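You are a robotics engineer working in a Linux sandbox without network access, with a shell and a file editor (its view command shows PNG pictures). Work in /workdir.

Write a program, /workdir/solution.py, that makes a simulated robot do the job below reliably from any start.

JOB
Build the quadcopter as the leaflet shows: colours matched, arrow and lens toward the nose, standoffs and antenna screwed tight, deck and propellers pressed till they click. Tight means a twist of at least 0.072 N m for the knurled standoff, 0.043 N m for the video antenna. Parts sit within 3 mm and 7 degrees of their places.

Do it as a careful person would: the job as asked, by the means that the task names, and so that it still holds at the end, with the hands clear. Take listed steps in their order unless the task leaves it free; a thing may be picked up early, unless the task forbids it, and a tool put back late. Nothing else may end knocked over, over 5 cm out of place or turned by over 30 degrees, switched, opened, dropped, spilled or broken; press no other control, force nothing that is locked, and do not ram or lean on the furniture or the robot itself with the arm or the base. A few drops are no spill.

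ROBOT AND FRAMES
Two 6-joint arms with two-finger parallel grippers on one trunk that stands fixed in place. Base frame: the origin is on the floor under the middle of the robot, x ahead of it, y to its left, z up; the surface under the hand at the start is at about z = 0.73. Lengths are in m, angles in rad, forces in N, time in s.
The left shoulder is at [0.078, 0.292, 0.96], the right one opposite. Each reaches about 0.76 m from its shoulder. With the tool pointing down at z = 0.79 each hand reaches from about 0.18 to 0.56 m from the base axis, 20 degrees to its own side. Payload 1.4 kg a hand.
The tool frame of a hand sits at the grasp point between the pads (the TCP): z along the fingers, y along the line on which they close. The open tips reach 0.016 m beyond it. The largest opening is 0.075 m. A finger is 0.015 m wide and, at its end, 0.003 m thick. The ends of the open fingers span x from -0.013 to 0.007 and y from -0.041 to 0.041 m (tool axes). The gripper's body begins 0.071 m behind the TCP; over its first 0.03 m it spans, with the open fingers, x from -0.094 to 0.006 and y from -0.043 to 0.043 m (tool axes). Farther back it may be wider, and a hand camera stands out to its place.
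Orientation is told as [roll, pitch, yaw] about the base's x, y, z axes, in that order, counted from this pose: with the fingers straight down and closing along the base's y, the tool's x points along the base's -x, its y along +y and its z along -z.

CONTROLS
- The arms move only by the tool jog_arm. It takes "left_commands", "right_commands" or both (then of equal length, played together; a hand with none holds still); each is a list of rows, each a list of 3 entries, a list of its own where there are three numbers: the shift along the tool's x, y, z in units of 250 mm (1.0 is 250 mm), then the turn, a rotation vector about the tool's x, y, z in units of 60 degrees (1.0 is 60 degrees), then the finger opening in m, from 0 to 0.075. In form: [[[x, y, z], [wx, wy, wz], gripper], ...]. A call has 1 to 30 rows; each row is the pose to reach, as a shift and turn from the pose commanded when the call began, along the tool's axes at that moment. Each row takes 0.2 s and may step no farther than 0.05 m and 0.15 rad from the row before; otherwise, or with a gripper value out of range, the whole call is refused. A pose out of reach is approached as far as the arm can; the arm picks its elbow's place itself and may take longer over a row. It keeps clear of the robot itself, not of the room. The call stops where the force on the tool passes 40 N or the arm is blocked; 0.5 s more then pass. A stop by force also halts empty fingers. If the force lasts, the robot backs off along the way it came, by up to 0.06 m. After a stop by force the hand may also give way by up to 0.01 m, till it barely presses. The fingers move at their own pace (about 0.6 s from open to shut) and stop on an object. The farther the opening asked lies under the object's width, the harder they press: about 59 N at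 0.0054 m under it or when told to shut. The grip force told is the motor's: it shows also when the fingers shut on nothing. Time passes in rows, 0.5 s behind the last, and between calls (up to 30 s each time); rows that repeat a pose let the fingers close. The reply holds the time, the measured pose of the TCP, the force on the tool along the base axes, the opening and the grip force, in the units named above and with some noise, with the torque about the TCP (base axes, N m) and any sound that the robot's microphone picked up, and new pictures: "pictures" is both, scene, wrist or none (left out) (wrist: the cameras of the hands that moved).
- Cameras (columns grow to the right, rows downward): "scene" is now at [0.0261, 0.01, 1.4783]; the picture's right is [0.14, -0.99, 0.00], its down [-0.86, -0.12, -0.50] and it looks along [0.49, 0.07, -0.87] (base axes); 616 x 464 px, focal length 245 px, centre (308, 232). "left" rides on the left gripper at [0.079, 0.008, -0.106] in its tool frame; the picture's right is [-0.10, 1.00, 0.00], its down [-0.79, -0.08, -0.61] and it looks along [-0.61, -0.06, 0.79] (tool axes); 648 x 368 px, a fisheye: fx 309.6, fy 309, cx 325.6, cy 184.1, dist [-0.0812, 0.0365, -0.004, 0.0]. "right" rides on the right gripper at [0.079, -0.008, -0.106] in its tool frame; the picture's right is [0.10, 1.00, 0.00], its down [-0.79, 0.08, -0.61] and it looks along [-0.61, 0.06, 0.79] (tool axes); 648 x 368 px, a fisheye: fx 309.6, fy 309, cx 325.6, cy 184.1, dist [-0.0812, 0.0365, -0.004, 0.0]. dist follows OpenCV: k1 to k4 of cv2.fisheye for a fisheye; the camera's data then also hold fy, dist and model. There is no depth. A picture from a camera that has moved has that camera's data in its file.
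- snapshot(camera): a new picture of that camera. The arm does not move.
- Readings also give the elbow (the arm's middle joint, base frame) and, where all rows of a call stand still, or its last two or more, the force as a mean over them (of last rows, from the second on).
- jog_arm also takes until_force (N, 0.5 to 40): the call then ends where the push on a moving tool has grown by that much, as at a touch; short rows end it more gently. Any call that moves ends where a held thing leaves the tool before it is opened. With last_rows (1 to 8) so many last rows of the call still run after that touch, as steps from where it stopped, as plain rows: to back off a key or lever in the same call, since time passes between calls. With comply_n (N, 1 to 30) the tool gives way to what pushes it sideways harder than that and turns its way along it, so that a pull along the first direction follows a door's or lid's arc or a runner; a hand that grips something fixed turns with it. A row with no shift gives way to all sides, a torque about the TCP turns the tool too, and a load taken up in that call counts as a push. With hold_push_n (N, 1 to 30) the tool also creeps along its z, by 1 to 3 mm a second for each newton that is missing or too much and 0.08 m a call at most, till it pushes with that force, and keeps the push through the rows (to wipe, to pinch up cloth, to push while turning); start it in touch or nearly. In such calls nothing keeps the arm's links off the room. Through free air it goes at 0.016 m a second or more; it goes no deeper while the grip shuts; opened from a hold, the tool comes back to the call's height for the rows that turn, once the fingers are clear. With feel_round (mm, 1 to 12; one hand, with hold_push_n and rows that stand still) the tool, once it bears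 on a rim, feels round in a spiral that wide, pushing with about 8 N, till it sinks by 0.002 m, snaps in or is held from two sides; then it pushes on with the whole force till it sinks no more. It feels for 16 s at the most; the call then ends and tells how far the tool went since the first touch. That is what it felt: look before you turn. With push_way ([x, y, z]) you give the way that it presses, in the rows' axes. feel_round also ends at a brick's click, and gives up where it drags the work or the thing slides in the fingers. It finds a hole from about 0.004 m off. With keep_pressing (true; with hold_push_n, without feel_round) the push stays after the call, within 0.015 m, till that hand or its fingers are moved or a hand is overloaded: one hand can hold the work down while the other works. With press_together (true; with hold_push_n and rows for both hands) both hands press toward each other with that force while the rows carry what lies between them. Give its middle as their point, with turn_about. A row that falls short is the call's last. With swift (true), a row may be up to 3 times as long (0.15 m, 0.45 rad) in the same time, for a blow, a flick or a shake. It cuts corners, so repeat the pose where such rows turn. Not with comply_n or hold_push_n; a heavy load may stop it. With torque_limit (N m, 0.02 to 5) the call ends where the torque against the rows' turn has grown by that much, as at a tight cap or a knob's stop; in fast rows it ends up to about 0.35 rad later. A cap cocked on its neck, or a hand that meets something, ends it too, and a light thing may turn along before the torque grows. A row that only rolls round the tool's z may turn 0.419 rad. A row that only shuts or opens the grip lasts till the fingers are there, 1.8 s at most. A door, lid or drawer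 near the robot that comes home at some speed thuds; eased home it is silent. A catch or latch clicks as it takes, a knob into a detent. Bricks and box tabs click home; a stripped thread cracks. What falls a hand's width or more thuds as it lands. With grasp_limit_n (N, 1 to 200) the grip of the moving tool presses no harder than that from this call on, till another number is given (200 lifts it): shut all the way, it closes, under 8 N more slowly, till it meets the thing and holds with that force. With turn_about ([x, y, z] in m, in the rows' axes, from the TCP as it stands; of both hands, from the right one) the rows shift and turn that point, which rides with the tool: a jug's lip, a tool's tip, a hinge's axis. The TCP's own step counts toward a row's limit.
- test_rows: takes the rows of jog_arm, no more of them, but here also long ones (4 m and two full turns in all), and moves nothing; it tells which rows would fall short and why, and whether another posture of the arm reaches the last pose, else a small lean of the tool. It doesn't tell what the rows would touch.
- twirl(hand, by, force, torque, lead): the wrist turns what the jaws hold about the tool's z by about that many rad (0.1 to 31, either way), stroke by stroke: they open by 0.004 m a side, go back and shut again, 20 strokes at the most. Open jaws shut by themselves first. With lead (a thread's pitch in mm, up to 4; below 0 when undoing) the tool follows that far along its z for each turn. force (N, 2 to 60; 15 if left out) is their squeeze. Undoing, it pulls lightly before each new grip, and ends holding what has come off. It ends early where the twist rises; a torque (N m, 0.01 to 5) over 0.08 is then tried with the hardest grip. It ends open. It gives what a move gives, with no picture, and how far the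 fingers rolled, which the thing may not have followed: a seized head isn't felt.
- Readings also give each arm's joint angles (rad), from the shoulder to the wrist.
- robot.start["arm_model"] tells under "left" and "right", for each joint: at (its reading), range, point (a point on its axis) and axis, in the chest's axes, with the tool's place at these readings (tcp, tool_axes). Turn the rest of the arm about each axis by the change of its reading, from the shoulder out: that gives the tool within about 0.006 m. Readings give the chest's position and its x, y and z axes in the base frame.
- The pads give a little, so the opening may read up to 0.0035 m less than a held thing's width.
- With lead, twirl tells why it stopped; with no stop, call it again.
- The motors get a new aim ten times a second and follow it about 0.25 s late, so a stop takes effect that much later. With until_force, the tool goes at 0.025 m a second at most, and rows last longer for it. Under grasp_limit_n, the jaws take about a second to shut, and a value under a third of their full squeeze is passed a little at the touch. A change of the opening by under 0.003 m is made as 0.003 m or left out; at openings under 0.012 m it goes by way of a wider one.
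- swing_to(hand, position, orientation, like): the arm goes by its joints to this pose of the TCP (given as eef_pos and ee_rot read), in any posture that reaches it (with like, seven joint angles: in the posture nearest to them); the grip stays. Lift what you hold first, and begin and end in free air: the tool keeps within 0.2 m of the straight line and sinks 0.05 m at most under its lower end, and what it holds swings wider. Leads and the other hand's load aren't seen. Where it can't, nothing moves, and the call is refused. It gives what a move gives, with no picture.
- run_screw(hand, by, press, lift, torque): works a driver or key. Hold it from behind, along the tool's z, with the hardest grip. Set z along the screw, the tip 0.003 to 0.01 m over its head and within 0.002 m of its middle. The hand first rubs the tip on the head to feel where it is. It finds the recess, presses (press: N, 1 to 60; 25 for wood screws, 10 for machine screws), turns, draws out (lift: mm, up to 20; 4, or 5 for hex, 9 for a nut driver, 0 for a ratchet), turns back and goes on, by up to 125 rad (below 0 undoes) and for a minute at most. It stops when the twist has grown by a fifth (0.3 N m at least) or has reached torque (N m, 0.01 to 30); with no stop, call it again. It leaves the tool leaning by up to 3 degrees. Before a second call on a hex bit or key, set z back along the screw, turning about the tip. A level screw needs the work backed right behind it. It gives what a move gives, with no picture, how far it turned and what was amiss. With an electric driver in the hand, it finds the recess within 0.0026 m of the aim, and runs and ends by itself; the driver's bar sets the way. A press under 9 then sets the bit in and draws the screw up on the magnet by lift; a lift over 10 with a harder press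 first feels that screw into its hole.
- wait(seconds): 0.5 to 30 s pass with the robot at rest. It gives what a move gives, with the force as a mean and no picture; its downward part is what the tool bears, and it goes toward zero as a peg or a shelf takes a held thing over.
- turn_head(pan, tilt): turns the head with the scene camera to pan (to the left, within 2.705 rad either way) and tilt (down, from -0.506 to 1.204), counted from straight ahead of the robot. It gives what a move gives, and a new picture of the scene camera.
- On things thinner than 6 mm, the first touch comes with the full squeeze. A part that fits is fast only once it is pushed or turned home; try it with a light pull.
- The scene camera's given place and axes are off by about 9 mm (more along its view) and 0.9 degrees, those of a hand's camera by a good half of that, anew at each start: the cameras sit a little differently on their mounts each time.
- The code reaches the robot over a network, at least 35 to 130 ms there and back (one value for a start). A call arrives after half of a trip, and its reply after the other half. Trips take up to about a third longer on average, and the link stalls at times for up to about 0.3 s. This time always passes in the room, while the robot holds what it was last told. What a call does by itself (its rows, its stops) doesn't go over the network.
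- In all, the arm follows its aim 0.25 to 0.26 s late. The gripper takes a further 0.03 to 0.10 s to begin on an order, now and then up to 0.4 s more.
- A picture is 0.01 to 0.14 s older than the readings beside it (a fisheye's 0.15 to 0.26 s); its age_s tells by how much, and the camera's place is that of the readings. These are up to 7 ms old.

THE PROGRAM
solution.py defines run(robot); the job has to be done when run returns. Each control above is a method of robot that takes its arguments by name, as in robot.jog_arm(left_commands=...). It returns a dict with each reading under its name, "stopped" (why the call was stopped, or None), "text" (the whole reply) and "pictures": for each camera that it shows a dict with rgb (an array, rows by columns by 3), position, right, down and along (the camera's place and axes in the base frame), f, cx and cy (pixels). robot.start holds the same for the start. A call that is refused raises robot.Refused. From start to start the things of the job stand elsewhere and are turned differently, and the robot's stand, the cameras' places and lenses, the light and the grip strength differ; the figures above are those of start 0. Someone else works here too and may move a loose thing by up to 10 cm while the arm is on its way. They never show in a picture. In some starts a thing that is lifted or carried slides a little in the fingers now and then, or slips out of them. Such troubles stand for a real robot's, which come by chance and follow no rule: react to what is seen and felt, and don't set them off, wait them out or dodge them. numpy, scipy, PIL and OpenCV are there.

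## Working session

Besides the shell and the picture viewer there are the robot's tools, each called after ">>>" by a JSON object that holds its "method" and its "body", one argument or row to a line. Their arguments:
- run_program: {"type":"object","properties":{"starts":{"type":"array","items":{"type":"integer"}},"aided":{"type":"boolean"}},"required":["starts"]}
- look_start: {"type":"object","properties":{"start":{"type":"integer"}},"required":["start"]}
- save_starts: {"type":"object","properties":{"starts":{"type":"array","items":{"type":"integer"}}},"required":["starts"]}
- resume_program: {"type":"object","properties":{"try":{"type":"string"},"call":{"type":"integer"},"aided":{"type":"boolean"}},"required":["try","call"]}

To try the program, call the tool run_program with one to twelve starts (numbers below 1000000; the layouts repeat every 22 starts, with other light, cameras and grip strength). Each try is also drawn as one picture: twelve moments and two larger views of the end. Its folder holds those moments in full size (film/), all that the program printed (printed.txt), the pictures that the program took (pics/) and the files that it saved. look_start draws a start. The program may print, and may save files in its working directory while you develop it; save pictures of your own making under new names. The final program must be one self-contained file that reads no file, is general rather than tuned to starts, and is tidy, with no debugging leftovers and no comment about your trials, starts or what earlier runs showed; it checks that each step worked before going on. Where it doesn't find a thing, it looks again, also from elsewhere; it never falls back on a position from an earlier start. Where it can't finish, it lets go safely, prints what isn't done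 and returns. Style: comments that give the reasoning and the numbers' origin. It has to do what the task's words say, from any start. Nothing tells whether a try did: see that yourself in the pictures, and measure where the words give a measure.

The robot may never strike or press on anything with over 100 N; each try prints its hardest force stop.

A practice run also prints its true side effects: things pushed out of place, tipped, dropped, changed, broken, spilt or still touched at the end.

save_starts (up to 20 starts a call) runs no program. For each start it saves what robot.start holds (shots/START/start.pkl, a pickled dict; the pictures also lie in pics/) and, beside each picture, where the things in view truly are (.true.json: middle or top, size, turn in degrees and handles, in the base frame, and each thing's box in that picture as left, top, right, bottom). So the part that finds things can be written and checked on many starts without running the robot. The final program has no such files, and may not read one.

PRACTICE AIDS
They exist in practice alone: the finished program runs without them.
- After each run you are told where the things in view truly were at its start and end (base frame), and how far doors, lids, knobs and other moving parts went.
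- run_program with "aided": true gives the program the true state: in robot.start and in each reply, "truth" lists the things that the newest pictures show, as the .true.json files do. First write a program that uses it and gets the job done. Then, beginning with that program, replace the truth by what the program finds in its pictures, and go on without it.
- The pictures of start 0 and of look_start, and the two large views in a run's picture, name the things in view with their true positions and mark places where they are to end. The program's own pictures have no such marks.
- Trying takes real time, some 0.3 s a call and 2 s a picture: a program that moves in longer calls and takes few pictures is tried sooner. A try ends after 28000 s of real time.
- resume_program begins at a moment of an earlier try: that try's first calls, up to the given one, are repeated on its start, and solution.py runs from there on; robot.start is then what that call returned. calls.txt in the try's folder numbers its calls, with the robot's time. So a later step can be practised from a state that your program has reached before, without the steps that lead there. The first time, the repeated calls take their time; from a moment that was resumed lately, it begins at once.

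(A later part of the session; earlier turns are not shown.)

```bash
cd /workdir && cat src/k_plan.py src/i_grips.py
```

```text
# ---------------------------------------------------------------------------
# Plans: which hand and grip, where to set a thing down in between, where to build.
# ---------------------------------------------------------------------------

HOVER = 0.045  # a hand looks from this far above where it is to go
RELEASE = 0.0016  # between a finger and the thing that it lets go


def leaning(poses):
    """The cost of a hand's lean, and of one finger standing lower than the other."""
    lean, roll = np.arccos(np.clip(-poses[..., 2, 2], -1, 1)), np.arcsin(np.minimum(np.abs(poses[..., 2, 1]), 1))
    cost = (np.maximum(lean - 10 * DEG, 0) / (30 * DEG)) ** 2 + (roll / (16 * DEG)) ** 2
    return np.where((lean < 64 * DEG) & (roll < 40 * DEG), cost, np.inf)


def posture(world, ground, hand, tools, gaps, push=0):
    """The cost of the arm's posture at each tool pose and above it, with the other arm parked. For a push (N)
    the arm is aimed well past its place, and the robot must allow that posture too."""
    q, other, gaps = hand.joints_for(tools), world.other(hand).arm, np.broadcast_to(gaps, len(tools))
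    cost = strain(hand, q, gaps)
    i = np.flatnonzero(np.isfinite(cost))
    balls = hand.arm.balls(q[i])
    cost[i] = np.maximum(cost[i], strain(hand, hand.joints_for(raised(tools[i], HOVER)), gaps[i]))
    if push:
        cost[i] += np.minimum(strain(hand, q[i] + hand.arm.bend(q[i], PAD_MIDDLE, push), gaps[i], -0.05), 10) / 2
    cost[i[ground.bars(balls) | (between_arms(balls, other.balls(other.parked)) < 0.01)]] = np.inf
    return cost


def best_few(costs, count):
    i = np.argsort(costs)[:count]
    return i[np.isfinite(costs[i])]


def footprint():
    """Points all over the frame with its arms on, and where the fingers will hold these."""
    arms = [(r, w) for r in range(45, 141, 12) for w in (-8, 8)] + [(MOTOR, 15), (MOTOR, -15), (58, 18), (58, -18)]
    body = [(x, y) for x in (-18, 0, 18) for y in range(-88, 80, 11)] + [(x, y) for x in (-36, 36) for y in (-24, -8, 8, 24)]
    flat = np.vstack([body] + [np.array(arms) @ rot_z(a)[:2, :2].T for a in DIAGONALS])
    return np.c_[flat, np.zeros(len(flat))] * MM


FOOTPRINT = footprint()


def rooms(world, sites, things):
    """How far the quadcopter, built at each site, stays from each of the things."""
    cells = None
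    for thing in things:
        ground = Ground(thing.pieces(), (0.1, -0.5), (0.7, 0.5))
        if cells is None:
            cells = ground.cells(FOOTPRINT @ sites[:, :3, :3].transpose(0, 2, 1) + sites[:, None, :3, 3])
        yield ground.room()[cells].min(axis=1) if ground.top.any() else np.ones(len(sites))


def choose_sites(world):
    """Poses for the frame and their costs: clear of what is fixed, with few things to be put aside, with the
    screws where a hand can turn them upright (0.47 m from its shoulder) and the motors in reach and over the table.
    The things to be screwed lie on the right and the propellers on the left."""
    x, y, yaw = (v.ravel() for v in np.meshgrid(np.arange(0.29, 0.495, 0.01), np.arange(-0.3, 0.305, 0.01), np.arange(36) * 10 * DEG))
    sites = np.concatenate([world.frame.pose[None], pose(rot_z(yaw), np.c_[x, y, TABLE + 0 * x])])
    cost = np.r_[0, np.full(len(x), 1.0)]
    screws, motors = CORNERS + [(0, -79)], [(MOTOR * np.cos(a), MOTOR * np.sin(a)) for a in DIAGONALS]
    for points, far, scale in ((screws, 0.42, 0.025), (motors, 0.5, 0.05)):
        at = (sites[:, :2, :2] @ np.transpose(points) * MM).transpose(0, 2, 1) + sites[:, None, :2, 3]
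        reach = distances(at, np.array([hand.arm.base[:2] for hand in world.hands]))
        awkward = (np.maximum(reach - far, 0) / scale) ** 2 + (np.maximum(0.3 - reach, 0) / 0.04) ** 2
        cost += (awkward + ((1, 0) if points is screws else (0, 1))).min(axis=2).max(axis=1)
    cost += (np.maximum(world.table[0] - SHAPES["table"].high[0] + 0.03 - at[..., 0].min(axis=1), 0) / 0.005) ** 2
    cost += (np.maximum(SHELF[0] + 0.125 - at[..., 0].min(axis=1), 0) / 0.012) ** 2
    keep = np.r_[0, np.flatnonzero(cost < 16)]
    sites, cost, things = sites[keep], cost[keep], world.known(world.frame)
    for thing, room in zip(things, rooms(world, sites, things)):
        if thing.kind in FIXED + ("antenna",):
            cost += np.where(room < 0.006, np.inf, 3 * np.maximum(1 - room / (0.08 if thing is world.leaflet else 0.03), 0) ** 2)
        else:
            cost += np.clip((0.03 - room) / 0.018, 0, 1) ** 2 * 1.5
    chosen = [0]
    for i in best_few(cost, 3000):
        if len(chosen) < 12 and all(abs(wrap(yaw_of(sites[i]) - yaw_of(sites[k]))) > 15 * DEG for k in chosen[1:]):
            chosen.append(i)
    return sites[chosen], cost[chosen]


def rakes():
    """The tool's poses, leaning every way, that have the lowest fingertip at the origin; and the hand's skin at each."""
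    turns = np.array([rot_z(a * np.pi / 12) @ rot_y(-lean * DEG) @ rot_z(b * np.pi / 4) @ DOWN
                      for lean in (10, 25, 37, 46, 52, 57) for a in range(24) for b in range(8)])
    skin = (SKIN[:, :3] + np.outer(SKIN[:, 3], (0, RAKE_GAP / 2, 0))) @ turns.transpose(0, 2, 1)
    heights = np.where(SKIN[:, 4] < 0.012, skin[..., 2], np.inf)
    lowest = (heights < heights.min(axis=1, keepdims=True) + 0.001)[..., None]
    tips = (skin * lowest).sum(axis=1) / lowest.sum(axis=1)
    keep = (skin[..., 2] - tips[:, 2:]).min(axis=1) > -0.015
    return pose(turns, -tips)[keep], (skin - tips[:, None])[keep].astype(np.float32)


RAKE_GAP, RAKE_LENGTHS = 0.012, [4, 6, 9, 12]  # m, cm
RAKES, RAKE_SKIN = rakes()


class Plan:
    def __init__(self, cost=np.inf, hand=None, grip=None, width=None, goal=None, number=None):
        """goal: where this grip takes the thing; number: which of the targets that is, or None for a stop on the way."""
        self.cost, self.hand, self.grip, self.width, self.goal, self.number = cost, hand, grip, width, goal, number


class Planner:
    """Weighs all the grips on one thing."""

    def __init__(self, world, thing, shunned=()):
        """shunned: (hand, tool pose) that have failed."""
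        self.world, self.thing, self.shunned = world, thing, shunned
        self.grips, self.widths, self.costs = grips(thing.kind)
        self.ground = world.ground(thing)

    @cached_property
    def starts(self):
        """Each hand's costs of the grips on the thing where it lies."""
        own = self.costs + self.alone(self.thing.pose)
        return {hand: self.reach(hand, self.thing.pose[None], own, SPARE)[0] for hand in self.world.hands}

    def alone(self, T):
        """The costs that the thing's own shape and its tilt give the grips."""
        tools, middle = T @ self.grips, apply(T, self.thing.shape.middle)[:2]
        cost = leaning(tools)
        i = np.flatnonzero(np.isfinite(cost) & (self.thing.parent not in self.world.hands))
        cost[i] += 0.3 * Ground([(self.thing.shape, T)], middle - 0.15, middle + 0.15).cramp(tools[i], self.widths[i] + 2 * SPARE)
        return cost

    def posture(self, hand, tools, gaps, push=0):
        cost = np.concatenate([posture(self.world, self.ground, hand, tools[k:k + 4000], gaps[k:k + 4000], push)
                               for k in range(0, len(tools) + 1, 4000)])
        for failed, T in self.shunned:
            if failed is hand:
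                near = (np.linalg.norm(tools[:, :3, 3] - T[:3, 3], axis=1) < 0.04) * (tools[:, :3, :3] * T[:3, :3]).sum(axis=(1, 2))
                cost += 2 * np.exp((near - 3) / 0.15)
        return cost

    def reach(self, hand, poses, costs, spare, within=np.inf, push=0):
        """The costs, with those of taking each grip on the thing at each of the poses. The best postures have their
        room checked first, and no more once they can't come within so much of the best."""
        i = np.flatnonzero(np.isfinite(costs))
        tools, gaps = (poses[:, None] @ self.grips[i]).reshape(-1, 4, 4), np.tile(self.widths[i], len(poses)) + 2 * spare
        rough = np.tile(costs[i], len(poses)) + self.posture(hand, tools, gaps, push)
        order, full = best_few(rough, 15000), np.full(len(rough), np.inf)
        for k in range(0, len(order), 500):
            j = order[k:k + 500]
            if full.min() + within < rough[j[0]]:
                break
            full[j] = rough[j] + self.ground.cramp(tools[j], gaps[j])
        result = np.full((len(poses), len(costs)), np.inf)
        result[:, i] = full.reshape(len(poses), len(i))
        return result

    def sampled(self, poses, costs, spare, among=800):
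        """Each hand's costs at the poses, for a sample of the better grips only."""
        few = {hand: np.where(np.isin(np.arange(len(some)), best_few(some, among)[::7]), some, np.inf) for hand, some in costs.items()}
        return {hand: self.reach(hand, poses, some, spare) for hand, some in few.items()}

    def best(self, costs, goals, numbers):
        """The cheapest plan, from each hand's costs by goal and grip."""
        hand = min(costs, key=lambda hand: costs[hand].min())
        k, g = np.unravel_index(costs[hand].argmin(), costs[hand].shape)
        return Plan(costs[hand][k, g], hand, self.grips[g], self.widths[g], goals[k], numbers[k])

    def stops(self, R):
        """Poses for the thing, so turned, at a few free places away from where the quadcopter is built, and their costs.
        The best places have room around them and are in easy reach of both hands."""
        world, ground, shape = self.world, self.ground, self.thing.shape
        turns = pose(rot_z(np.arange(12) * np.pi / 6)) @ resting(shape, R)
        outlines = shape.points[shape.rank < 80 / len(shape.rank)] @ turns[:, :3, :3].transpose(0, 2, 1) + turns[:, None, :3, 3]
        at = np.stack(np.meshgrid(np.arange(0.25, 0.7, 0.01), np.arange(-0.55, 0.55, 0.01), TABLE), axis=-1).reshape(-1, 3)
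        free = ground.room(apply(world.site, FOOTPRINT) if world.site is not None else None, world.table)
        at = at[free[ground.cells(at)] > 0.01]
        room = np.stack([free[ground.cells(at[:, None] + outline)].min(axis=1) for outline in outlines], axis=1)
        reach = np.abs(distances(at[:, :2], np.array([hand.arm.base[:2] for hand in world.hands])) - 0.37)
        cost = ((reach.min(axis=1) / 0.1) ** 2 + reach.max(axis=1) / 0.15 + (np.maximum(SHELF[0] + 0.19 - at[:, 0], 0) / 0.05) ** 2
                + np.linalg.norm(at - self.thing.middle, axis=1))
        cost = np.where(room > 0.008, cost[:, None] + np.maximum(0.05 - room, 0) / 0.02, np.inf)
        spots, left = [], cost.min(axis=1)
        while len(spots) < 7 and np.isfinite(left).any():
            spots.append(left.argmin())
            left[np.linalg.norm(at - at[spots[-1]], axis=1) < 0.07] = np.inf
        i, k = np.nonzero(np.isfinite(cost[spots]))
        return shifted(turns[k], at[spots][i]), (cost[spots][i, k] - cost.min(initial=99)) / 2

    def by_way_of(self, R, ends):
        """The best plan to set the thing down so turned. ends: each hand's costs of the grips at the targets."""
        stops, awkward = self.stops(R)
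        if not len(stops):
            return Plan()
        own = self.alone(stops[0])
        # Where no grip leads on to a target, a stop that is more upright and nearer is still a step ahead.
        onward = np.full(len(stops), 25 + 10 * np.arccos(np.clip(R[2, 2], -1, 1))) if ends else np.zeros(len(stops))
        for costs in self.sampled(stops, {hand: costs + own for hand, costs in ends.items()}, SPARE).values():
            onward = np.minimum(onward, costs.min(axis=1))
        there = self.sampled(stops, {hand: costs + own for hand, costs in self.starts.items()}, RELEASE)
        return self.best({hand: costs + (onward + awkward)[:, None] + 3 for hand, costs in there.items()}, stops, [None] * len(stops))

    def rests(self):
        """The ways in which the thing can lie, each as near to its present turn as its symmetry allows."""
        return [max(R @ spins(self.thing.kind), key=lambda R: R[2] @ self.thing.pose[2, :3]) for R in rests(self.thing.kind)]

    def aside(self):
        """A plan to put the thing out of the way as it lies."""
        return self.by_way_of(max(self.rests(), key=lambda R: R[2] @ self.thing.pose[2, :3]), {})

    def from_hand(self, hand):
        """A plan to set down what the hand already holds, in any way that it can lie."""
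        self.grips, self.widths, self.costs = inv(self.thing.local)[None], np.array([hand.width]), np.zeros(1)
        self.starts = {hand: self.costs}
        plan = min((self.by_way_of(R, {}) for R in self.rests()), key=lambda plan: plan.cost)
        return plan if np.isfinite(plan.cost) else self.by_way_of(self.thing.pose[:3, :3], {})

    def onto(self, targets, extra=0):
        """A plan to take the thing to one of the targets, or a step toward it."""
        own = self.alone(targets[0])
        if self.thing.kind in SCREWED:
            own[:-24] = np.inf
        extra, push = np.reshape(extra, (-1, 1)), 22 * (self.thing.kind in PRESSED)
        direct = {hand: self.reach(hand, targets, start + own, RELEASE, 0, push) + extra for hand, start in self.starts.items()}
        plan = self.best(direct, targets, range(len(targets)))
        if plan.cost > 12:
            ends = {hand: (self.reach(hand, targets, self.costs + own, RELEASE, 1, push) + extra).min(axis=0) for hand in self.starts}
            for k, R in enumerate(self.rests()):
                if k == 1:  # from here on, a grip that sets the thing upright somewhere is good enough
                    righting = self.costs + self.alone(raised(resting(self.thing.shape, rests(self.thing.kind)[0]), TABLE)) + 8
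                    ends = {hand: np.minimum(costs, righting) for hand, costs in ends.items()}
                if R[2, 2] > min(self.thing.pose[2, 2], 0.9) - 0.3 and plan.cost > 12 + 12 * (k > 0):
                    plan = min(plan, self.by_way_of(R, ends), key=lambda plan: plan.cost)
        return plan

    def at_rest(self):
        """A plan to grip the thing and leave it where it is."""
        return self.best({hand: costs[None] for hand, costs in self.starts.items()}, [self.thing.pose], [0])

    def ways_out(self):
        """Straight ways on which the thing can slide, by direction and length, and the costs of gripping it at their ends."""
        thing, table = self.thing, self.world.table[:2]
        ways = (rot_z(np.arange(16) * np.pi / 8)[:, None, :, 0] * np.c_[RAKE_LENGTHS] * 0.01).reshape(-1, 3)
        outline = apply(thing.pose, thing.shape.points[thing.shape.rank < 150 / len(thing.shape.rank)])
        swept = outline + ways[:, None, None] * np.linspace(0.1, 1.1, 21)[:, None, None]
        blocked = (self.ground.top[self.ground.cells(swept)] * 1e-4 + TABLE > swept[..., 2] + 0.0015).mean(axis=(1, 2)) > 0.002
        ends = thing.middle[:2] + ways[:, :2]
        inside = (SHAPES["table"].high[:2] - np.abs(ends - table)).min(axis=1)
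        # Where there is no grip yet, nearer to the hands' best reach and farther from the edge is still a step ahead.
        reach = np.abs(distances(ends, np.array([hand.arm.base[:2] for hand in self.world.hands])) - 0.37).min(axis=1)
        cost = 12 + reach / 0.015 + np.maximum(0.1 - inside, 0) / 0.005
        own = self.costs + self.alone(thing.pose)
        for costs in self.sampled(shifted(thing.pose, ways), dict.fromkeys(self.world.hands, own), SPARE, 3000).values():
            cost = np.minimum(cost, costs.min(axis=1) + reach / 0.05)
        return ways.reshape(16, 4, 3), np.where(blocked | (inside < 0.02), np.inf, cost).reshape(16, 4)

    def hooks(self, way):
        """Tool poses at which the fingers reach down behind the thing, to draw it along that way, and their costs: the
        farther they would have to rise to slip over it, also when they land up to 6 mm short, and the more nearly they
        bear in line with its weight, the better."""
        shape, T = self.thing.shape, self.thing.pose
        weight, near = apply(T, centre_of_mass(shape)), SKIN[:, 4] < 0.03
        own = Ground([(shape, T)], weight[:2] - 0.2, weight[:2] + 0.2)
        spots = np.r_[weight[:2], TABLE] - np.outer(np.arange(-0.01, shape.radius + 0.025, 0.002), way)
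        lifts = np.stack([own.top[own.cells(RAKE_SKIN[:, near] + spot)] * np.float32(1e-4) - RAKE_SKIN[:, near, 2] for spot in spots], axis=1)
        lift = np.maximum(lifts.max(axis=2), 0.002)
        short = np.stack([np.pad(lift, ((0, 0), (k, 0)), "edge")[:, :len(spots)] for k in range(11)])
        cost = np.tensordot((4, 4, 3, 1), np.exp((short - np.maximum.accumulate(short[::-1])[::-1])[:4] / 0.003), 1)
        i, j = np.nonzero((cost < 8.5) & (np.arange(len(spots)) <= (cost - 2 * spots @ way / 0.01).argmin(axis=1)[:, None]))
        bearing = lifts[i, j - 4] > lift[i, j - 4, None] - 0.001
        aside = np.abs((np.cross(RAKE_SKIN[i][:, near], way)[..., 2] * bearing).sum(axis=1)) / np.maximum(bearing.sum(axis=1), 1)
        at = spots[j] + lift[i, j, None] * UP
        clear = own.passes(RAKE_SKIN[i][:, ~near] + at[:, None], 0 * SKIN[~near, 4]) > 1
        digging = np.maximum(RAKES[i, :3, 2] @ way, 0)  # a finger that points the way jams against the table
        return shifted(RAKES[i], at)[clear], (2 * cost[i, j] + aside / 0.003 + 2 * (1 + RAKES[i, 2, 2]) + 25 * digging)[clear]

    def rake(self):
        """A plan to draw the thing along the table with the fingers behind it. They reach farther so than any grip
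        does, as the hand can lie over on its side, and they need little room."""
        plan, (ways, onward) = Plan(), self.ways_out()
        for k in best_few(onward.min(axis=1), 7):
            tools, awkward = self.hooks(unit(ways[k, 0]))
            for hand in self.world.hands:
                cost = awkward + self.posture(hand, tools, np.full(len(tools), RAKE_GAP))
                i = best_few(cost, 1000)
                cost = cost[i] + self.ground.cramp(tools[i], RAKE_GAP)
                for T, first in zip(tools[i[best_few(cost, 15)]], np.sort(cost)):
                    path = shifted(T, np.outer(np.arange(1, 13) * 0.01, unit(ways[k, 0])))
                    worst = np.maximum.accumulate(posture(self.world, self.ground, hand, path, RAKE_GAP) / 2 + self.ground.cramp(path, RAKE_GAP))
                    total = first + worst[np.array(RAKE_LENGTHS) - 1] + onward[k]
                    if total.min() < plan.cost:
                        plan = Plan(total.min(), hand, inv(self.thing.pose) @ T, 0.0, shifted(self.thing.pose, ways[k, total.argmin()]))
        return plan


# ---------------------------------------------------------------------------
# The ways to hold each thing, and the ways it can lie.
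# ---------------------------------------------------------------------------

def across_y(width, x0, x1, z0, z1):
    """Two faces for the pads: the pose of a rectangle midway between them, its size, and their distance (mm)."""
    return [(pose(None, np.array([(x0 + x1) / 2, 0, (z0 + z1) / 2]) * MM), (x1 - x0, z1 - z0), width)]


def spun(pinches, turn, x=0):
    return [(pose(rot_z(turn), (x * MM, 0, 0)) @ T, size, width) for T, size, width in pinches]


def across_x(*numbers):
    return spun(across_y(*numbers), np.pi / 2)


def all_round(width, z0, z1, x=0):
    return [pinch for k in range(8) for pinch in spun(across_y(width, -1.5, 1.5, z0, z1), k * np.pi / 8, x)]


def square(width, z0, z1):
    return across_y(width, -width / 2, width / 2, z0, z1) + across_x(width, -width / 2, width / 2, z0, z1)


PINCHES = {
    "frame": across_x(64, -34, 34, BED - 3, BED) + across_x(29, 47, 73, BED, BED + 9) + across_x(33, -65, -43, BED, BED + 8),
    "clamp plate": square(58, 0, 3) + [pinch for a in DIAGONALS for pinch in spun(across_y(28.6, 11.5, 14.5, 3, 25.5), a - np.pi / 4)]
    + [pinch for a in DIAGONALS[:2] for pinch in spun(across_y(39.4, -1.5, 1.5, 3, 25.5), a)],
    "standoff": all_round(12, 0, 30) + [(pose(rot_x(np.pi / 2), (0, 0, 18 * MM)), (7, 7), 36)],
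    "power board": square(36, 0, 8.8),
    "flight controller": square(36, 0, 11.5),
    "receiver": across_y(16, -13, 13, 0, 19) + across_x(26, -8, 8, 0, 19),
    "nose camera": across_x(22, -11, 11, 0, 22.4),
    "antenna": all_round(15, 55.8, 70.8),
    "deck": across_x(37.6, -34, 34, 3, 12.6) + across_y(68, -18, 18, 3, 12.6),
    "battery": across_x(30, -28, 28, 1.6, 25.7) + across_y(60, -13, 13, 1.6, 25.7),
}
for _colour in ("red", "blue"):
    PINCHES[_colour + " arm"] = across_y(15.9, 42, 71, BED, BED + 5.2) + all_round(27.4, 24, 37, MOTOR)
    PINCHES[_colour + " propeller"] = all_round(13.1, 0, 12)
PAD_MIDDLE = np.array([-0.0015, 0, 0.010])  # of the circle that fits into the end of a pad
SPARE = 0.0035  # between an open finger and the thing
# What is screwed is held from straight above, with the fingertips at this height (mm): on a standoff, over the plate's pins.
SCREWED = {"standoff": 24.3, "antenna": 58}
PRESSED = ("deck", "red propeller", "blue propeller")


@lru_cache(None)
def centre_of_mass(shape):
    return np.average(shape.middles, axis=0, weights=[ConvexHull(points).volume for points, _ in shape.solids])


@lru_cache(None)
def grips(kind):
    """The tool's poses in the thing's axes, the widths, and the costs. A grip is the better the more
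    of the pads it uses, against turning too, and the nearer it is to the middle of the weight."""
    x, z = (v.ravel() for v in np.meshgrid(np.arange(-25, 6, 1.0), np.arange(-8.5, 16, 1.0)))
    pad = np.c_[x, 0 * x, z][x > -7.4 - 0.736 * (16 - z)] * MM - PAD_MIDDLE
    leans = np.array([rot_y(k * 7.5 * DEG) @ DOWN @ flip for k in range(48) for flip in (np.eye(3), rot_z(np.pi))])
    weight, found, known = centre_of_mass(SHAPES[kind]), [], {}
    for T, size, width in PINCHES[kind]:
        if size not in known:
            half = np.array(size) / 2
            u = np.linspace(-1, 1, 2 * int(min(half[0] / 4, 3)) + 3) * (half[0] - 2) if half[0] > 4 else (-4.6, -3.3, 0, 3.3, 4.6)
            v = np.linspace(-half[1] + min(6.3, half[1] * 4), half[1] + 4.8, 5 + int(half[1] / 2))
            spots = np.array([(a, 0, b) for a in u for b in v]) * MM
            on = (pad @ leans.transpose(0, 2, 1))[:, None] + spots[:, None]
            inside = (np.abs(on[..., ::2]) < half * MM).all(axis=-1)
            area = inside.sum(axis=-1)
            # On a narrow face the pad needn't reach beyond the middle.
            i, j = np.nonzero((area >= 12) & ((half[0] > 4) | (np.outer(leans[:, 0, 2], spots[:, 0]) < -0.3 * np.abs(spots[:, 0]) + 1e-9)))
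            on, inside, area = on[i, j], inside[i, j, :, None], area[i, j]
            middle = (on * inside).sum(axis=1) / area[:, None]
            lever_arm = np.sqrt((((on - middle[:, None]) * inside) ** 2).sum(axis=(1, 2)) / area)
            known[size] = pose(leans[i], spots[j] - leans[i] @ PAD_MIDDLE), middle, 25 / area + 0.003 / lever_arm
        poses, middle, cost = known[size]
        off = np.linalg.norm(apply(T, middle) - weight, axis=1)
        found.append((T @ poses, np.full(len(cost), width * MM), cost + off / 0.04 + (size[0] < 8 and width > 20) * 3))
    if kind in SCREWED:
        poses = pose(rot_z(np.arange(24) * 15 * DEG) @ DOWN, (0, 0, (SCREWED[kind] + 16) * MM))
        found.append((poses, np.full(24, PINCHES[kind][0][2] * MM), np.full(24, 2.0)))
    return [np.concatenate(column) for column in zip(*found)]


@lru_cache(None)
def rests(kind):
    """The turns in which the thing lies stably, the most upright first: on those faces of its hull that its weight is over."""
    shape = SHAPES[kind]
    hull, weight = ConvexHull(shape.corners), centre_of_mass(shape)
    normals, offsets = hull.equations[:, :3], hull.equations[:, 3]
    feet = weight - normals * (normals @ weight + offsets)[:, None]
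    stable = (feet @ normals.T + offsets).max(axis=1) < 1e-6
    areas = np.linalg.norm(np.cross(*np.diff(shape.corners[hull.simplices], axis=1).transpose(1, 0, 2)), axis=1)
    areas = (normals @ normals.T > 0.9995) @ areas
    downs = []
    for i in np.argsort(-areas):
        if stable[i] and areas[i] > areas.max() / 8 and all((spins(kind) @ normals[i] @ down).max() < np.cos(20 * DEG) for down in downs):
            downs.append(normals[i])
    return [swing(down, -UP) if down[2] < 0.999 else rot_x(np.pi) for down in sorted(downs, key=lambda down: down[2])]
```

```bash
cd /workdir && cat src/l_drive.py src/h_ground.py
```

```text
# ---------------------------------------------------------------------------
# Moving and looking.
# ---------------------------------------------------------------------------

# The survey's views for either hand: the camera's x and its y to the hand's own side (m), the hand's
# turn to that side and its lean forward (degrees). They keep the hands within 0.39 m of the middle,
# as a wall may stand at the table's edge.
SURVEY = [(0.28, 0.14, 0, 3), (0.15, 0.14, 0, 0), (0.15, 0.32, 0, 0), (0.28, 0.32, 0, 3), (0.44, 0.33, -80, 0),
          (0.38, 0.24, 0, 12), (0.44, 0.17, 80, 0), (0.29, 0.18, 70, 0)]
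SURVEY_HEIGHT = 1.06


def straight(A, B, pace):
    """Poses from just after A to B."""
    step = step_between(A, B)
    n = int(max(norm(step[:3]) / pace, norm(step[3:]) / (4 * pace))) + 1
    return np.array([moved(A, step * (k + 1) / n) for k in range(n)])


class Trouble(Exception):
    """A step didn't go as planned; the caller looks again and tries anew."""


class Driver:
    def __init__(self, robot):
        self.robot = robot
        self.world = World([Arm(name, robot.start) for name in ("left", "right")])
        self.hands = self.world.hands
        self.restless = False

    def note(self, reply):
        for hand in self.hands:
            hand.arm.read(reply)
        self.present()
        return reply

    def present(self):
        """Sets the belief's hands where they are now, after work on older pictures."""
        for hand in self.hands:
            hand.stand(hand.arm.q, hand.arm.gap)

    def play(self, aims, hold=0, **options):
        """Sends each hand through its aims. The reply tells whether that was cut short."""
        aims = {hand.arm: hand.arm.fill(some) for hand, some in aims.items()}
        n = max(map(len, aims.values())) + hold
        for k in range(0, n, 30):
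            part = {arm: (rows + rows[-1:] * n)[k:min(k + 30, n)] for arm, rows in aims.items()}
            commands = {arm.name + "_commands": arm.rows(rows, arm.opening) for arm, rows in part.items()}
            reply = self.note(self.robot.jog_arm(**commands, **options))
            fell_short = re.search(r"out of reach.*?row (\d+)", reply["text"])
            refused = bool(fell_short) or "robot's body" in (reply["stopped"] or "")
            reply["short"] = bool(reply["stopped"]) or refused
            for arm, rows in part.items():
                arm.doubt = LOST if reply["short"] else arm.doubt + DRIFT * min(0.05 + norm(rows[-1] - arm.aim), 1.5)
                if fell_short and not reply["stopped"] and norm(arm.force) > 6:  # it goes on pushing as in the row before
                    arm.aim = ([arm.aim] + rows)[min(int(fell_short[1]), len(rows)) - 1]
                else:
                    arm.aim = arm.q.copy() if reply["short"] else rows[-1]
                arm.step = np.zeros(6)
                arm.wary += 0.003 * refused
            if reply["short"]:
                break
        return reply

    def move(self, paths, hold=1, free=True, **options):
        """Takes each hand along its path of joint angles; free: through free air."""
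        trails = {hand: np.array([hand.arm.q, *path]) for hand, path in paths.items()}
        reply = self.play({hand: hand.arm.aims_along(path) for hand, path in paths.items()}, hold, **options)
        if reply["short"] and free:
            raise Trouble(reply["stopped"] or "a pose was out of reach")
        self.restless = max(norm(trail[-1] - trail[-5:][0]) for trail in trails.values()) > 0.15
        for hand, trail in trails.items():
            hand.arm.step = (trail[-1] - trail[-3:][0]) * free
        if free and (not self.restless or any(hand.arm.doubt is LOST for hand in paths)):
            self.settle()
        return reply

    def settle(self):
        """The arms creep on for up to a second after a long move."""
        for _ in range(4):
            if self.restless:
                before = [hand.arm.q for hand in self.hands]
                self.note(self.robot.wait(seconds=0.5))
                self.restless = max(np.abs(hand.arm.q - q).max() for hand, q in zip(self.hands, before)) > 0.003
        for hand in self.hands:
            if hand.arm.step.any():
                hand.arm.learn()

    def glide(self, hand, T, pace=0.015, **options):
        """Straight to T, at so many metres a row."""
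        path = hand.joints_for(straight(hand.pose, T, pace))
        if np.isinf(strain(hand, path[-1:], hand.gap, -0.1)[0]):
            raise Trouble("a pose is out of reach")
        return self.move({hand: path}, **options)

    def close_in(self, hand, T):
        """Straight to T through free air. Where the arm ends well off to a side, it goes on once more."""
        self.glide(hand, T)
        if norm(hand.arm.force) > 10 and norm((hand.pose - T)[:3, 3]) > 0.008:
            raise Trouble("something is in the hand's way")
        if norm((hand.pose - T)[:3, 3] * (1, 1, 0.5)) > 0.0022:
            self.glide(hand, T, 0.004)

    def descend(self, hand, T, within=0.0015):
        """The last few mm down to T, where something may be in the way. Friction may hold the arm short of it; it is then
        aimed lower by as much, which is about 0.6 N for each mm. More than 8 mm isn't friction. Tells how far above T it ends."""
        lower = 0.0
        for _ in range(3):
            self.glide(hand, raised(T, -lower), 0.004, free=False)
            short = hand.pose[2, 3] - T[2, 3]
            if -0.0028 < short < within or short > 0.008:
                break
            lower += min(short, 0.004) if short > 0 else short / 2
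        return short

    def bend(self, hand, q, force):
        return hand.arm.bend(q, PAD_MIDDLE if hand.held is None else apply(hand.held.local, hand.held.shape.middle), force)

    def lean_on(self, hand, force, q=None):
        """Pushes straight down where the joints read q, or where they are."""
        q = hand.q if q is None else q
        bend = self.bend(hand, q, force)
        return self.play({hand: np.linspace(hand.arm.aim, q + bend + hand.arm.trail(q) * np.tanh(bend / 0.01), 5)[1:]}, 1)

    def push_along(self, hand, poses, force, **options):
        """Through the poses, pushing straight down all the way."""
        path = hand.joints_for(poses)
        return self.play({hand: [aim + self.bend(hand, q, force) for aim, q in zip(hand.arm.aims_along(path), path)]}, **options)

    def ease(self, hand):
        """Takes the push off, so that the hand stays where it is when the fingers open."""
        self.play({hand: np.linspace(hand.arm.aim, hand.q, 3)[1:]})

    def rise(self, hand, by):
        """Straight up as far as the joints allow. A stop on the way, as when a finger brushes past, doesn't end it;
        the hand then also moves away from the robot's body."""
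        goal = raised(hand.pose, by)
        for _ in range(3):
            path = hand.joints_for(straight(hand.pose, goal, 0.012))
            low, high = joint_bounds(path)
            if not self.move({hand: np.clip(path, low - 0.06, high + 0.06)}, 0, False)["short"]:
                return
            goal = shifted(goal, (0.01 * (hand.arm.clearance(hand.q, hand.gap) < 0.01), 0, 0))

    def route(self, hand, goal):
        """Joint angles up, across and down to the goal: as low and direct as the things in the way allow."""
        held, other = hand.held, self.world.other(hand)
        ground, others = self.world.ground(held), other.arm.balls(other.q)
        gap = max(hand.gap, hand.arm.opening)
        points = SKIN[:, :3] + np.outer(SKIN[:, 3], (0, gap / 2, 0))
        if held:
            points = np.vstack([points, apply(held.local, held.shape.points[held.shape.rank < 200 / len(held.shape.rank)])])
        haven, low, routes = hand.arm.base + (0.31, 0.1 * hand.arm.side, 0), min(hand.pose[2, 3], goal[2, 3]), []
        for rise in (0, 0.03, 0.06, 0.1, 0.15):
            for pull in (0, 0.07, 0.18):
                legs = []
                for T in (hand.pose, goal):
                    up = raised(T, max(low + rise - T[2, 3], 0))
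                    inward = (haven - up[:3, 3]) * (1, 1, 0)
                    pulled = shifted(up, unit(inward) * min(pull, norm(inward)))
                    legs.append(hand.joints_for(np.concatenate([T[None], straight(T, up, 0.03), straight(up, pulled, 0.04)])))
                a, b = legs[0][-1], legs[1][-1]
                across = hand.pose_at(np.linspace(a, b, int(max(np.abs(b - a).max() / 0.13, norm(b[:3] - a[:3]) / 0.11)) + 2))
                across = hand.joints_for(raised(across, np.maximum(low + rise - across[:, 2, 3], 0)))
                path = np.vstack([legs[0][1:], across, legs[1][::-1]])
                poses, balls = hand.pose_at(path), hand.arm.balls(path)
                skin = points @ poses[:, :3, :3].transpose(0, 2, 1) + poses[:, None, :3, 3] - 0.012 * UP
                trouble = (np.minimum(CRAMPED[ground.passes(skin, np.ones(len(points)))], 30) + 30 * ground.bars(balls)
                           + np.minimum(strain(hand, path, gap, -0.02) / 2, 60) + 60 * (between_arms(balls, others) < 0))
                routes.append((trouble.sum() + 0.1 * len(path) + 10 * rise, path))
        return min(routes, key=lambda route: route[0])[1]

    def travel(self, hand, goal):
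        self.move({hand: self.route(hand, goal)})

    def park(self, hand):
        if norm(hand.q - hand.arm.parked) > 0.1:
            self.travel(hand, hand.pose_at(hand.arm.parked))

    def set_fingers(self, hand, opening, squeeze=FULL):
        hand.arm.opening = min(opening, WIDEST)
        options = {} if squeeze == hand.arm.limit else {"grasp_limit_n": squeeze}
        hand.arm.limit = squeeze
        return self.play({hand: [hand.arm.aim]}, **options)

    def shoot(self, hand):
        self.settle()
        picture = Picture(hand, self.robot.snapshot(camera=hand.name)["pictures"][hand.name])
        picture.beside = self.world.other(hand).pieces()
        return picture

    def look(self, hand):
        self.present()
        picture = self.shoot(hand).develop()
        self.world.observe_fingers(picture)
        return picture

    def survey(self, shift=0.0):
        """Pictures of the whole table from both hands; shift: so much farther ahead and lower than usual."""
        pictures = []
        for x, y, turn, lean in SURVEY:
            paths = {}
            for hand in self.hands:
                side = -hand.arm.side
                R = rot_z(side * turn * DEG) @ rot_y(-lean * DEG) @ DOWN
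                paths[hand] = [hand.arm.inverse(pose(R, (x + shift, side * y, SURVEY_HEIGHT - abs(shift)) - R @ hand.camera.local[:3, 3]))]
            self.move(paths)
            pictures += [self.shoot(hand) for hand in self.hands]
        return pictures


# ---------------------------------------------------------------------------
# Room for the hands. The table is a map of heights, so a hand that clears it at
# the bottom of its way also clears it all the way straight down and up.
# ---------------------------------------------------------------------------

def hand_skin():
    """Points on the hand with the side of their finger (or 0) and their distance from the tips, sparser with that."""
    body = [box(-94, 7, -44, 44, -101, -61, ""), rod(-44, 0, 30, -140, -101, ""), box(0, 70, -12, 12, -123, -107, ""),
            turned(box(-16, 16, -25, 25, -16, 16, ""), rot_y(-38 * DEG), (84, 0, -113))]
    random, found = np.random.default_rng(0), []
    for side, solids in ((1, finger_solids(1)), (-1, finger_solids(-1)), (0, body)):
        shape = Shape([(points, "finger") for points, _ in solids])
        faces = np.vstack([points[ConvexHull(points).simplices] for points, _ in solids]) * MM
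        points = np.vstack([shape.corners, shape.points, *(random.dirichlet(np.ones(3), 60) @ faces)])
        while len(points):
            away = norm(points[0] - (0, 0, 0.016))
            found.append((*points[0], side, away))
            points = points[np.linalg.norm(points - points[0], axis=1) > 0.0017 + 0.11 * away]
    return np.array(found)


SKIN = hand_skin()
CLEARANCES = np.array([0.8, 1.6, 2.6, 4, 6, 9, 13, 18, 24]) * MM
CRAMPED = np.array([np.inf, 7, 3.5, 1.6, 0.7, 0.25, 0])  # the cost of passing only so many of these clearances


def disc(radius):
    x = np.arange(-int(radius), int(radius) + 1)
    return (np.hypot(x, x[:, None]) <= radius).astype(np.uint8)


class Ground:
    """Heights over the table in tenths of a mm, on cells of 1 mm."""

    def __init__(self, pieces, low, high):
        self.low = np.array(low, float)
        self.top = np.zeros(np.rint((high - self.low) / MM).astype(int), np.uint16)
        self.wide = None
        for shape, T in pieces:
            corners = apply(T, shape.corners)[:, :2]
            a, b = self.cells(corners.min(axis=0)), np.add(self.cells(corners.max(axis=0)), 1)
            x, y = np.meshgrid(*[self.low[k] + np.arange(a[k], b[k]) * MM for k in (0, 1)], indexing="ij")
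            self.fill((slice(a[0], b[0]), slice(a[1], b[1])), heights(shape, T, x, y)[0])

    def cells(self, points):
        return tuple(np.clip(((points[..., k] - float(self.low[k])) * 1000 + 0.5).astype(np.int32), 0, self.top.shape[k] - 1) for k in (0, 1))

    def fill(self, where, z):
        self.top[where] = np.maximum(self.top[where], (z - TABLE) * 1e4)

    def wall_in(self, table):
        """A wall may stand 15 mm from the table's right edge, and as near its left one a bench, 45 mm higher, with things on it."""
        half = SHAPES["table"].high[1]
        self.fill(np.s_[:, :self.cells(table - half - 0.012)[1]], 2.0)
        for beyond, height in ((0.01, 0.048), (0.06, 0.08), (0.13, 0.15)):
            self.fill(np.s_[:, self.cells(table + half + beyond)[1]:], TABLE + height)

    def widen(self):
        """The map widened by each clearance, and raised by a part of it."""
        layers, top, done = [], self.top, 0
        for r in CLEARANCES / MM:
            top = cv2.dilate(self.top, disc(r + 0.3)) if r < 5 else cv2.dilate(top, disc(r - done))
            layers.append(top + (top > 0) * np.uint16(4 * r))
            done = r
        self.wide = np.array(layers).ravel()
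        self.widest = cv2.dilate(self.top, np.ones((2 * int(BALLS[0] / MM) + 13,) * 2, np.uint8))

    def passes(self, points, away):
        """How many clearances each set of points passes. Points far from the fingertips, whose place is
        less sure, begin at a wider one."""
        if self.wide is None:
            self.widen()
        i, j = self.cells(points)
        index = i * self.top.shape[1] + j + (np.digitize(away, (0.022, 0.045, 0.075)) * self.top.size).astype(np.int32)
        z = (points[..., 2] - TABLE) * 1e4
        passed, left = np.zeros(len(points), int), np.arange(len(points))
        for k in range(len(CRAMPED) - 1, 0, -1):
            clear = (self.wide.take(index[left] + (k - 1) * self.top.size) <= z[left]).all(axis=1)
            passed[left[clear]], left = k, left[~clear]
        return passed

    def cramp(self, poses, gaps):
        """The cost of the hand's lack of room at each pose."""
        cost = np.zeros(len(poses))
        for k in range(0, len(poses), 500):
            T, gap = poses[k:k + 500].astype(np.float32), np.broadcast_to(gaps, len(poses))[k:k + 500]
            points = np.c_[SKIN[:, :3], np.ones(len(SKIN)), SKIN[:, 3]].astype(np.float32) @ np.concatenate(
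                [T[:, :3].transpose(0, 2, 1), (T[:, :3, 1] * gap[:, None] / 2)[:, None].astype(np.float32)], axis=1)
            points[..., 2] -= 0.03 * np.maximum(SKIN[:, 4] - 0.01, 0)
            lowest = points[..., 2].min(axis=1) - TABLE
            cost[k:k + 500] = np.inf
            above = np.flatnonzero(lowest > 0)
            cost[k + above] = CRAMPED[self.passes(points[above], SKIN[:, 4])] + 0.8 * np.exp(-lowest[above] / 0.0015)
        return cost

    def bars(self, balls):
        """Whether the links and motors of each arm come too near."""
        if self.wide is None:
            self.widen()
        return (self.widest[self.cells(balls[..., 4:12, :])] > (balls[..., 4:12, 2] - BALLS[0] - TABLE) * 1e4).any(axis=-1)

    def room(self, reserved=None, table=None):
        """From each cell to the nearest that isn't bare, or is within 10 mm of the reserved points or the table's rim."""
        taken = np.zeros(self.top.shape, np.uint8)
        if table is not None:
            half = SHAPES["table"].high
            (x0, y0), (x1, y1) = self.cells(table - half), self.cells(table + half)
            taken[:] = 1
            taken[x0:x1, y0:y1] = 0
        if reserved is not None:
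            taken[self.cells(reserved)] = 1
        return cv2.distanceTransform(((self.top == 0) & (cv2.dilate(taken, disc(10)) == 0)).astype(np.uint8), cv2.DIST_L2, 3) * MM


def joint_bounds(q):
    """The elbow is kept from straightening and folding, and the fourth joint from where it sticks."""
    low, high = JOINT_LOW + 0 * q, JOINT_HIGH + 0 * q
    low[..., 2], high[..., 2], high[..., 3] = 0.42, 2.54, np.clip(1.34 + 0.3 * (q[..., 2] - 0.8), 1.34, 1.46)
    return low, high


def strain(hand, q, gap, spare=0.04):
    """The costs of postures near the joints' ends or the robot's body, infinite where they leave less than spare (rad)."""
    low, high = joint_bounds(q)
    margin = np.minimum(q - low, high - q) - spare
    cost, i = np.full(len(q), np.inf), np.flatnonzero(margin.min(axis=1) > 0)
    apart = hand.arm.clearance(q[i], np.broadcast_to(gap, len(q))[i]) - 0.008 - spare / 10 - hand.arm.wary
    cost[i] = 1.5 * (np.maximum(1 - margin[i] / 0.25, 0) ** 2).sum(axis=1) + np.where(apart < 0, np.inf, 1.5 * np.maximum(1 - apart / 0.03, 0) ** 2)
    return cost


def between_arms(balls, others):
    """The room between two arms."""
    return (distances(balls[..., 7:, :], others[..., 4:, :]) - BALLS[7:, None] - BALLS[4:]).min(axis=(-1, -2))
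```

```bash
cd /workdir && cat lb.py lq; cat devtail.py; grep -n "Trouble\|FAIL\|fail" runs/020_start111/log.txt | head -30
```

```text
# helpers for looking at logged runs
exec(open('boot.py').read())
exec(open('devtail.py').read().split('class Recorder')[0])
class Log:
    def __init__(s,run):
        s.run=run=glob.glob('runs/%s*'%run.replace('_','_start'))[0][5:];s.C={(c[5] if len(c)>5 else i):c for i,c in enumerate(calls(run,False))};s.S=[]
        f=open(f'runs/{run}/states.pkl','rb')
        while True:
            try: s.S.append(pickle.load(f))
            except (EOFError,pickle.UnpicklingError): break
        s.W=World([Arm(n,s.C[min(s.C)][2]) for n in('left','right')])
    def at(s,n):
        c=[x for x in s.S if x[0]<=n][-1];set_state(s.W,c[2]);return s.W
    def look(s,n,fingers=True):
        "state at look n and its picture"
        c=[x for x in s.S if x[0]<=n and x[1].startswith('look')][-1];W=s.W;set_state(W,c[2]);h=W.hands[c[1]=='look right']
        k=min(i for i in s.C if i>c[0] and s.C[i][0]=='snapshot')
        for i in range(c[0]+1,k):
            for x in W.hands: x.arm.read(s.C[i][2]);x.stand(x.arm.q,x.arm.gap)
        d=dict(s.C[k][2]['pictures'][h.name]);d['rgb']=cv2.imdecode(d['rgb'],1);p=Picture(h,d);p.beside=W.other(h).pieces();p.develop()
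        if fingers: W.observe_fingers(p)
        return W,h,p
    def looks(s): return [x[0] for x in s.S if x[1].startswith('look')]
def full(p,W=None,things=(),sc=2,text=''):
    im=cv2.resize((255*(p.rgb[:,:,::-1]/255.)**.7).astype(np.uint8),None,fx=sc,fy=sc,interpolation=cv2.INTER_CUBIC)
    for t in things:
        e=Outline(p,t.pieces(),p.hand.pieces()+[x for o in W.known(t) for x in o.pieces()])
        for q in (e.uv+.5)*sc-.5: cv2.circle(im,(int(round(q[0]*16)),int(round(q[1]*16))),14,(0,255,0),-1,cv2.LINE_AA,4)
    im=np.ascontiguousarray(im[::-1,::-1]);cv2.putText(im,text,(3,14),0,.5,(0,255,255),1);return im
def ortho(p,T,half,z=0,size=400,grid=5,axes=(0,1),centre=(0,0)):
    u,v=np.meshgrid(np.linspace(-half,half,size)+centre[0],np.linspace(half,-half,size)+centre[1]);P=np.full((size,size,3),z,float);P[...,axes[0]]=u;P[...,axes[1]]=v
    im=sample(p.rgb,p.project(apply(T,P*MM)),cv2.INTER_CUBIC)[...,::-1];im=(255*(im/max(1.,np.percentile(im,99))).clip(0,1)**.8).astype(np.uint8)
    for a in np.arange(-200,200,grid):
        for b in np.arange(-200,200,grid):
            x,y=(a-centre[0]+half)/(2*half)*(size-1),(half-b+centre[1])/(2*half)*(size-1)
            if 0<=x<size and 0<=y<size: cv2.circle(im,(int(round(x)),int(round(y))),1 if a or b else 3,(0,0,255) if a%10==0 and b%10==0 else (255,255,0),-1)
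    return im
def fmt(v,k=1,d=1): return '['+' '.join('%.*f'%(d,x) for x in np.ravel(v)/k)+']'
def fstep(d): return fmt(d[:3],MM)+fmt(d[3:],DEG)
def crop(p,at,size=300,half=75,text='',W=None,things=()):
    im=full(p,W,things,2);uv=p.project(np.array([at]))[0]*2;H,Wd=im.shape[:2];c=np.array([Wd-uv[0],H-uv[1]])
    M=np.array([[1,0,2*half-c[0]],[0,1,2*half-c[1]]])*size/(4*half);im=cv2.warpAffine(im,M,(size,size),flags=cv2.INTER_CUBIC);cv2.putText(im,text,(3,14),0,.5,(0,255,255),1);return im
def sheet(ims,cols):
    ims=list(ims)+[ims[0]*0]*(-len(ims)%cols);cv2.imwrite('v/a.png',np.vstack([np.hstack(ims[k:k+cols]) for k in range(0,len(ims),cols)]))
def nearest(W,kind,at): return min(W.all(kind),key=lambda t:norm(t.middle-at))
#!/bin/bash
# lq run from to : log without fits
awk -v a=$2 -v b=$3 '$1>=a && $1<=b' runs/${1/_/_start}/log.txt | grep -vE "fit fingers|^[^0-9]| look (left|right)" | cut -d' ' -f1,3- | sed -E 's/  */ /g; s/ lead [0-9.]*//' | cut -c1-${4:-140}


import pickle, time, traceback
KEEP=('fast','turned','missed','hints','stud','local','errors','found','quality','built','white','q','gap','width')
def state(W):
    B=W.belief.bodies;ix=lambda b:None if b is None else B.index(b)
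    return (W.belief.P.astype(np.float32),[{**{k:v for k,v in vars(b).items() if k in KEEP},'_p':ix(getattr(b,'parent',None)),'_h':ix(getattr(b,'held',None)),'_pl':(ix(b.place[0]),b.place[1]) if getattr(b,'place',None) else None} for b in B],W.table,W.site,
            [{k:v for k,v in vars(h.arm).items()} for h in W.hands])
def set_state(W,st):
    B=W.belief.bodies;W.belief.P=st[0].astype(float);W.table,W.site=st[2:4]
    for b,v in zip(B,st[1]):
        v=dict(v);p=v.pop('_p');h=v.pop('_h',None);pl=v.pop('_pl',None);vars(b).update(v)
        if pl: b.place=(B[pl[0]],pl[1])
        if hasattr(b,'parent'): b.parent=None if p is None else B[p]
        if hasattr(b,'held'): b.held=None if h is None else B[h]
    for h,a in zip(W.hands,st[4] if len(st)>4 else []): vars(h.arm).update(a)
    for h in W.hands: h.correct(0)
class Recorder:
    def __init__(s, robot, n=0):
        s.robot=robot; s.start=robot.start; s.Refused=robot.Refused; s.n=n; s.clock=0
        s.f=open('calls.pkl','wb'); s.put('start',{},robot.start)
    def put(s,name,kw,r):
        if isinstance(r,dict):
            s.clock=r.get('clock',s.clock)
            r=dict(r); r['pictures']={c:{**p,'rgb':cv2.imencode('.png',p['rgb'])[1]} for c,p in r.get('pictures',{}).items()}
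        pickle.dump((name,kw,r,time.time(),time.process_time(),s.n),s.f); s.f.flush()
    def __getattr__(s,name):
        def call(**kw):
            s.n+=1
            try: r=getattr(s.robot,name)(**kw)
            except s.Refused as e: s.put(name,kw,str(e)); raise
            s.put(name,kw,r); return r
        return call
def fmt(v,k=1,d=1): return '['+' '.join('%.*f'%(d,x) for x in np.ravel(v)/k)+']'
def fstep(d): return fmt(d[:3],MM)+fmt(d[3:],DEG)
class Dev(Builder):
    def __init__(s,robot,resume=None):
        s.lf=open('log.txt','w');s.sf=open('states.pkl','wb')
        super().__init__(Recorder(robot,resume[0] if resume else 0))
        if resume: set_state(s.world,resume[2]);s.note(robot.start)
        fit=s.world.fit
        def logged(body,picture,*a):
            T=inv(picture.hand.pose)@body.pose;f=fit(body,picture,*a);picture.recall()
            if s.loud: s.say('    fit',getattr(body,'kind','fingers'),'q%.2f n%d'%(f.quality,f.count),'SHIFT'*bool(f.shifted),fstep(step_between(T,inv(picture.hand.pose)@body.pose)))
            return f
        s.world.fit=logged;s.loud=bool(resume)
    def say(s,*a): print(s.robot.n,'%.0f'%s.robot.clock,*a,file=s.lf,flush=True)
    def keep(s,label): pickle.dump((s.robot.n,label,state(s.world)),s.sf);s.sf.flush()
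    def note(s,reply):
        if reply.get('stopped'): s.say('  STOP',reply['stopped'][:130])
        if reply.get('heard'): s.say('  SOUND',reply['heard'])
        if 'out of reach' in reply.get('text',''): s.say('  OUT OF REACH')
        return super().note(reply)
    def look(s,hand):
        s.present();s.keep('look '+hand.name);s.say('  look',hand.name,'gap %.1f'%(hand.gap/MM),'F',fmt(hand.arm.force));return super().look(hand)
    def set_up(s):
        super().set_up();s.loud=True;s.say('found',', '.join('%s %.2f'%(t.kind,t.quality) for t in s.world.things if t.quality<.62))
    def grasp(s,thing,weigh):
        s.keep('pick '+thing.kind)
        def w(p):
            plan=weigh(p)
            if plan.hand: s.say(' plan',thing.kind,fmt(thing.middle,MM,0),plan.hand.name,'lean %.0f cost %.1f'%(np.degrees(np.arccos(-(thing.pose@plan.grip)[2,2])),plan.cost),'to',plan.number,fmt(plan.goal[:3,3],MM,0),'pad',fmt(apply(plan.grip,PAD_MIDDLE),MM),'w %.0f'%(plan.width/MM))
            return plan
        plan=super().grasp(thing,w);s.say(' gripped, gap %.1f of %.1f'%(plan.hand.gap/MM,plan.width/MM));s.keep('picked '+thing.kind);return plan
    def rake(s,hand,thing,grip,by):
        p=thing.middle;T=thing.pose@grip;s.say(' SLIDE',thing.kind,fmt(p,MM,0),'by',fmt(by,MM,0),hand.name,'lean %.0f roll %.0f'%(np.degrees(np.arccos(-T[2,2])),np.degrees(np.arcsin(T[2,1]))))
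        super().rake(hand,thing,grip,by);s.say(' slid',fmt(thing.middle-p,MM,0))
    def push_along(s,hand,poses,force,**o):
        r=super().push_along(hand,poses,force,**o);s.say('   pushed',force,'F',fmt(hand.arm.force),'M',fmt(hand.arm.torque,1,2),'miss',fstep(step_between(poses[-1],hand.pose)),'gap %.1f'%(hand.gap/MM),'turned %.1f'%s.task.turned if s.task else '');return r
    def lean_on(s,hand,force,q=None):
        p=hand.pose[:3,3];r=super().lean_on(hand,force,q);s.say('   leant',force,'F',fmt(hand.arm.force),'moved',fmt(hand.pose[:3,3]-p,MM));return r
    def inspect(s,hand,bearer):
        p=super().inspect(hand,bearer)
        if hand.held and hand.held.place: b,pl=hand.held.place;s.say('   off seat',fstep(step_between(b.pose@pl,hand.held.pose)))
        else: s.say('   frame at',fmt(s.world.frame.pose[:3,3],MM),'%.1f'%(yaw_of(s.world.frame.pose)/DEG))
        return p
    def offset(s,thing,bearer,place):
        d=super().offset(thing,bearer,place)
        if s.robot.n!=getattr(s,'_n',0): s._n=s.robot.n;s.say('   at',fmt(d,MM),'lead %.1f'%SEATS[thing.kind][2],'F',fmt(thing.parent.arm.force))
        return d
    def lower(s,hand,bearer,place):
        ok=super().lower(hand,bearer,place);s.say('   lowered',ok);return ok
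    def descend(s,hand,T,*a):
        n=s.robot.n;z=super().descend(hand,T,*a);s.say('   descended',s.robot.n-n,fmt(hand.pose[:3,3]-T[:3,3],MM),'F',fmt(hand.arm.force));return z
    def sits(s,t,bearer,place):
        m=pose(None,t.shape.middle);ok=super().sits(t,bearer,place);s.say('   sits',ok,fstep(step_between(bearer.pose@place@m,t.pose@m)));return ok
    def look_at(s,at): s.say(' look_at',fmt(at,MM,0));s.loud=False;super().look_at(at);s.loud=True;s.missing()
    def look_everywhere(s,*a): s.say(' look_everywhere');s.keep('everywhere');s.loud=False;super().look_everywhere(*a);s.loud=True;s.missing()
    def missing(s): s.say(' missing',[t.kind for t in s.world.things if not t.found]);s.keep('reviewed')
    def attempt(s,step,*a):
        label=a[0] if a else step.__name__
        s.keep('step '+label);s.say('STEP',label,'cpu %.0f'%time.process_time())
        try: s.recover();step(*a)
        except Exception as e:
            s.troubled=True;s.fails=getattr(s,'fails',0)+1
            if isinstance(e,Trouble): s.say('TROUBLE',e);print(s.robot.n,str(e)[:50],end=' | ')
            else: s.say('CRASH',traceback.format_exc());print(s.robot.n,'CRASH',repr(e)[:60],end=' | ')
            return False
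        for h in s.hands: h.arm.wary=0.0
        return True
    def build(s):
        undone=[]
        for kind in STEPS:
            left=lambda:not all(t.fast for t in s.world.all(kind));n=getattr(s,'fails',0)
            while left() and getattr(s,'fails',0)<min(n+3+KINDS[kind],14): s.attempt(s.advance,kind)
            if left(): undone.append(kind);s.task=None
        return undone
def resume_state(run,n):
    f=open('/workdir/runs/%s/states.pkl'%run,'rb');out=None
    while True:
        try: c=pickle.load(f)
        except EOFError: return out
        if c[0]==n: out=c
```

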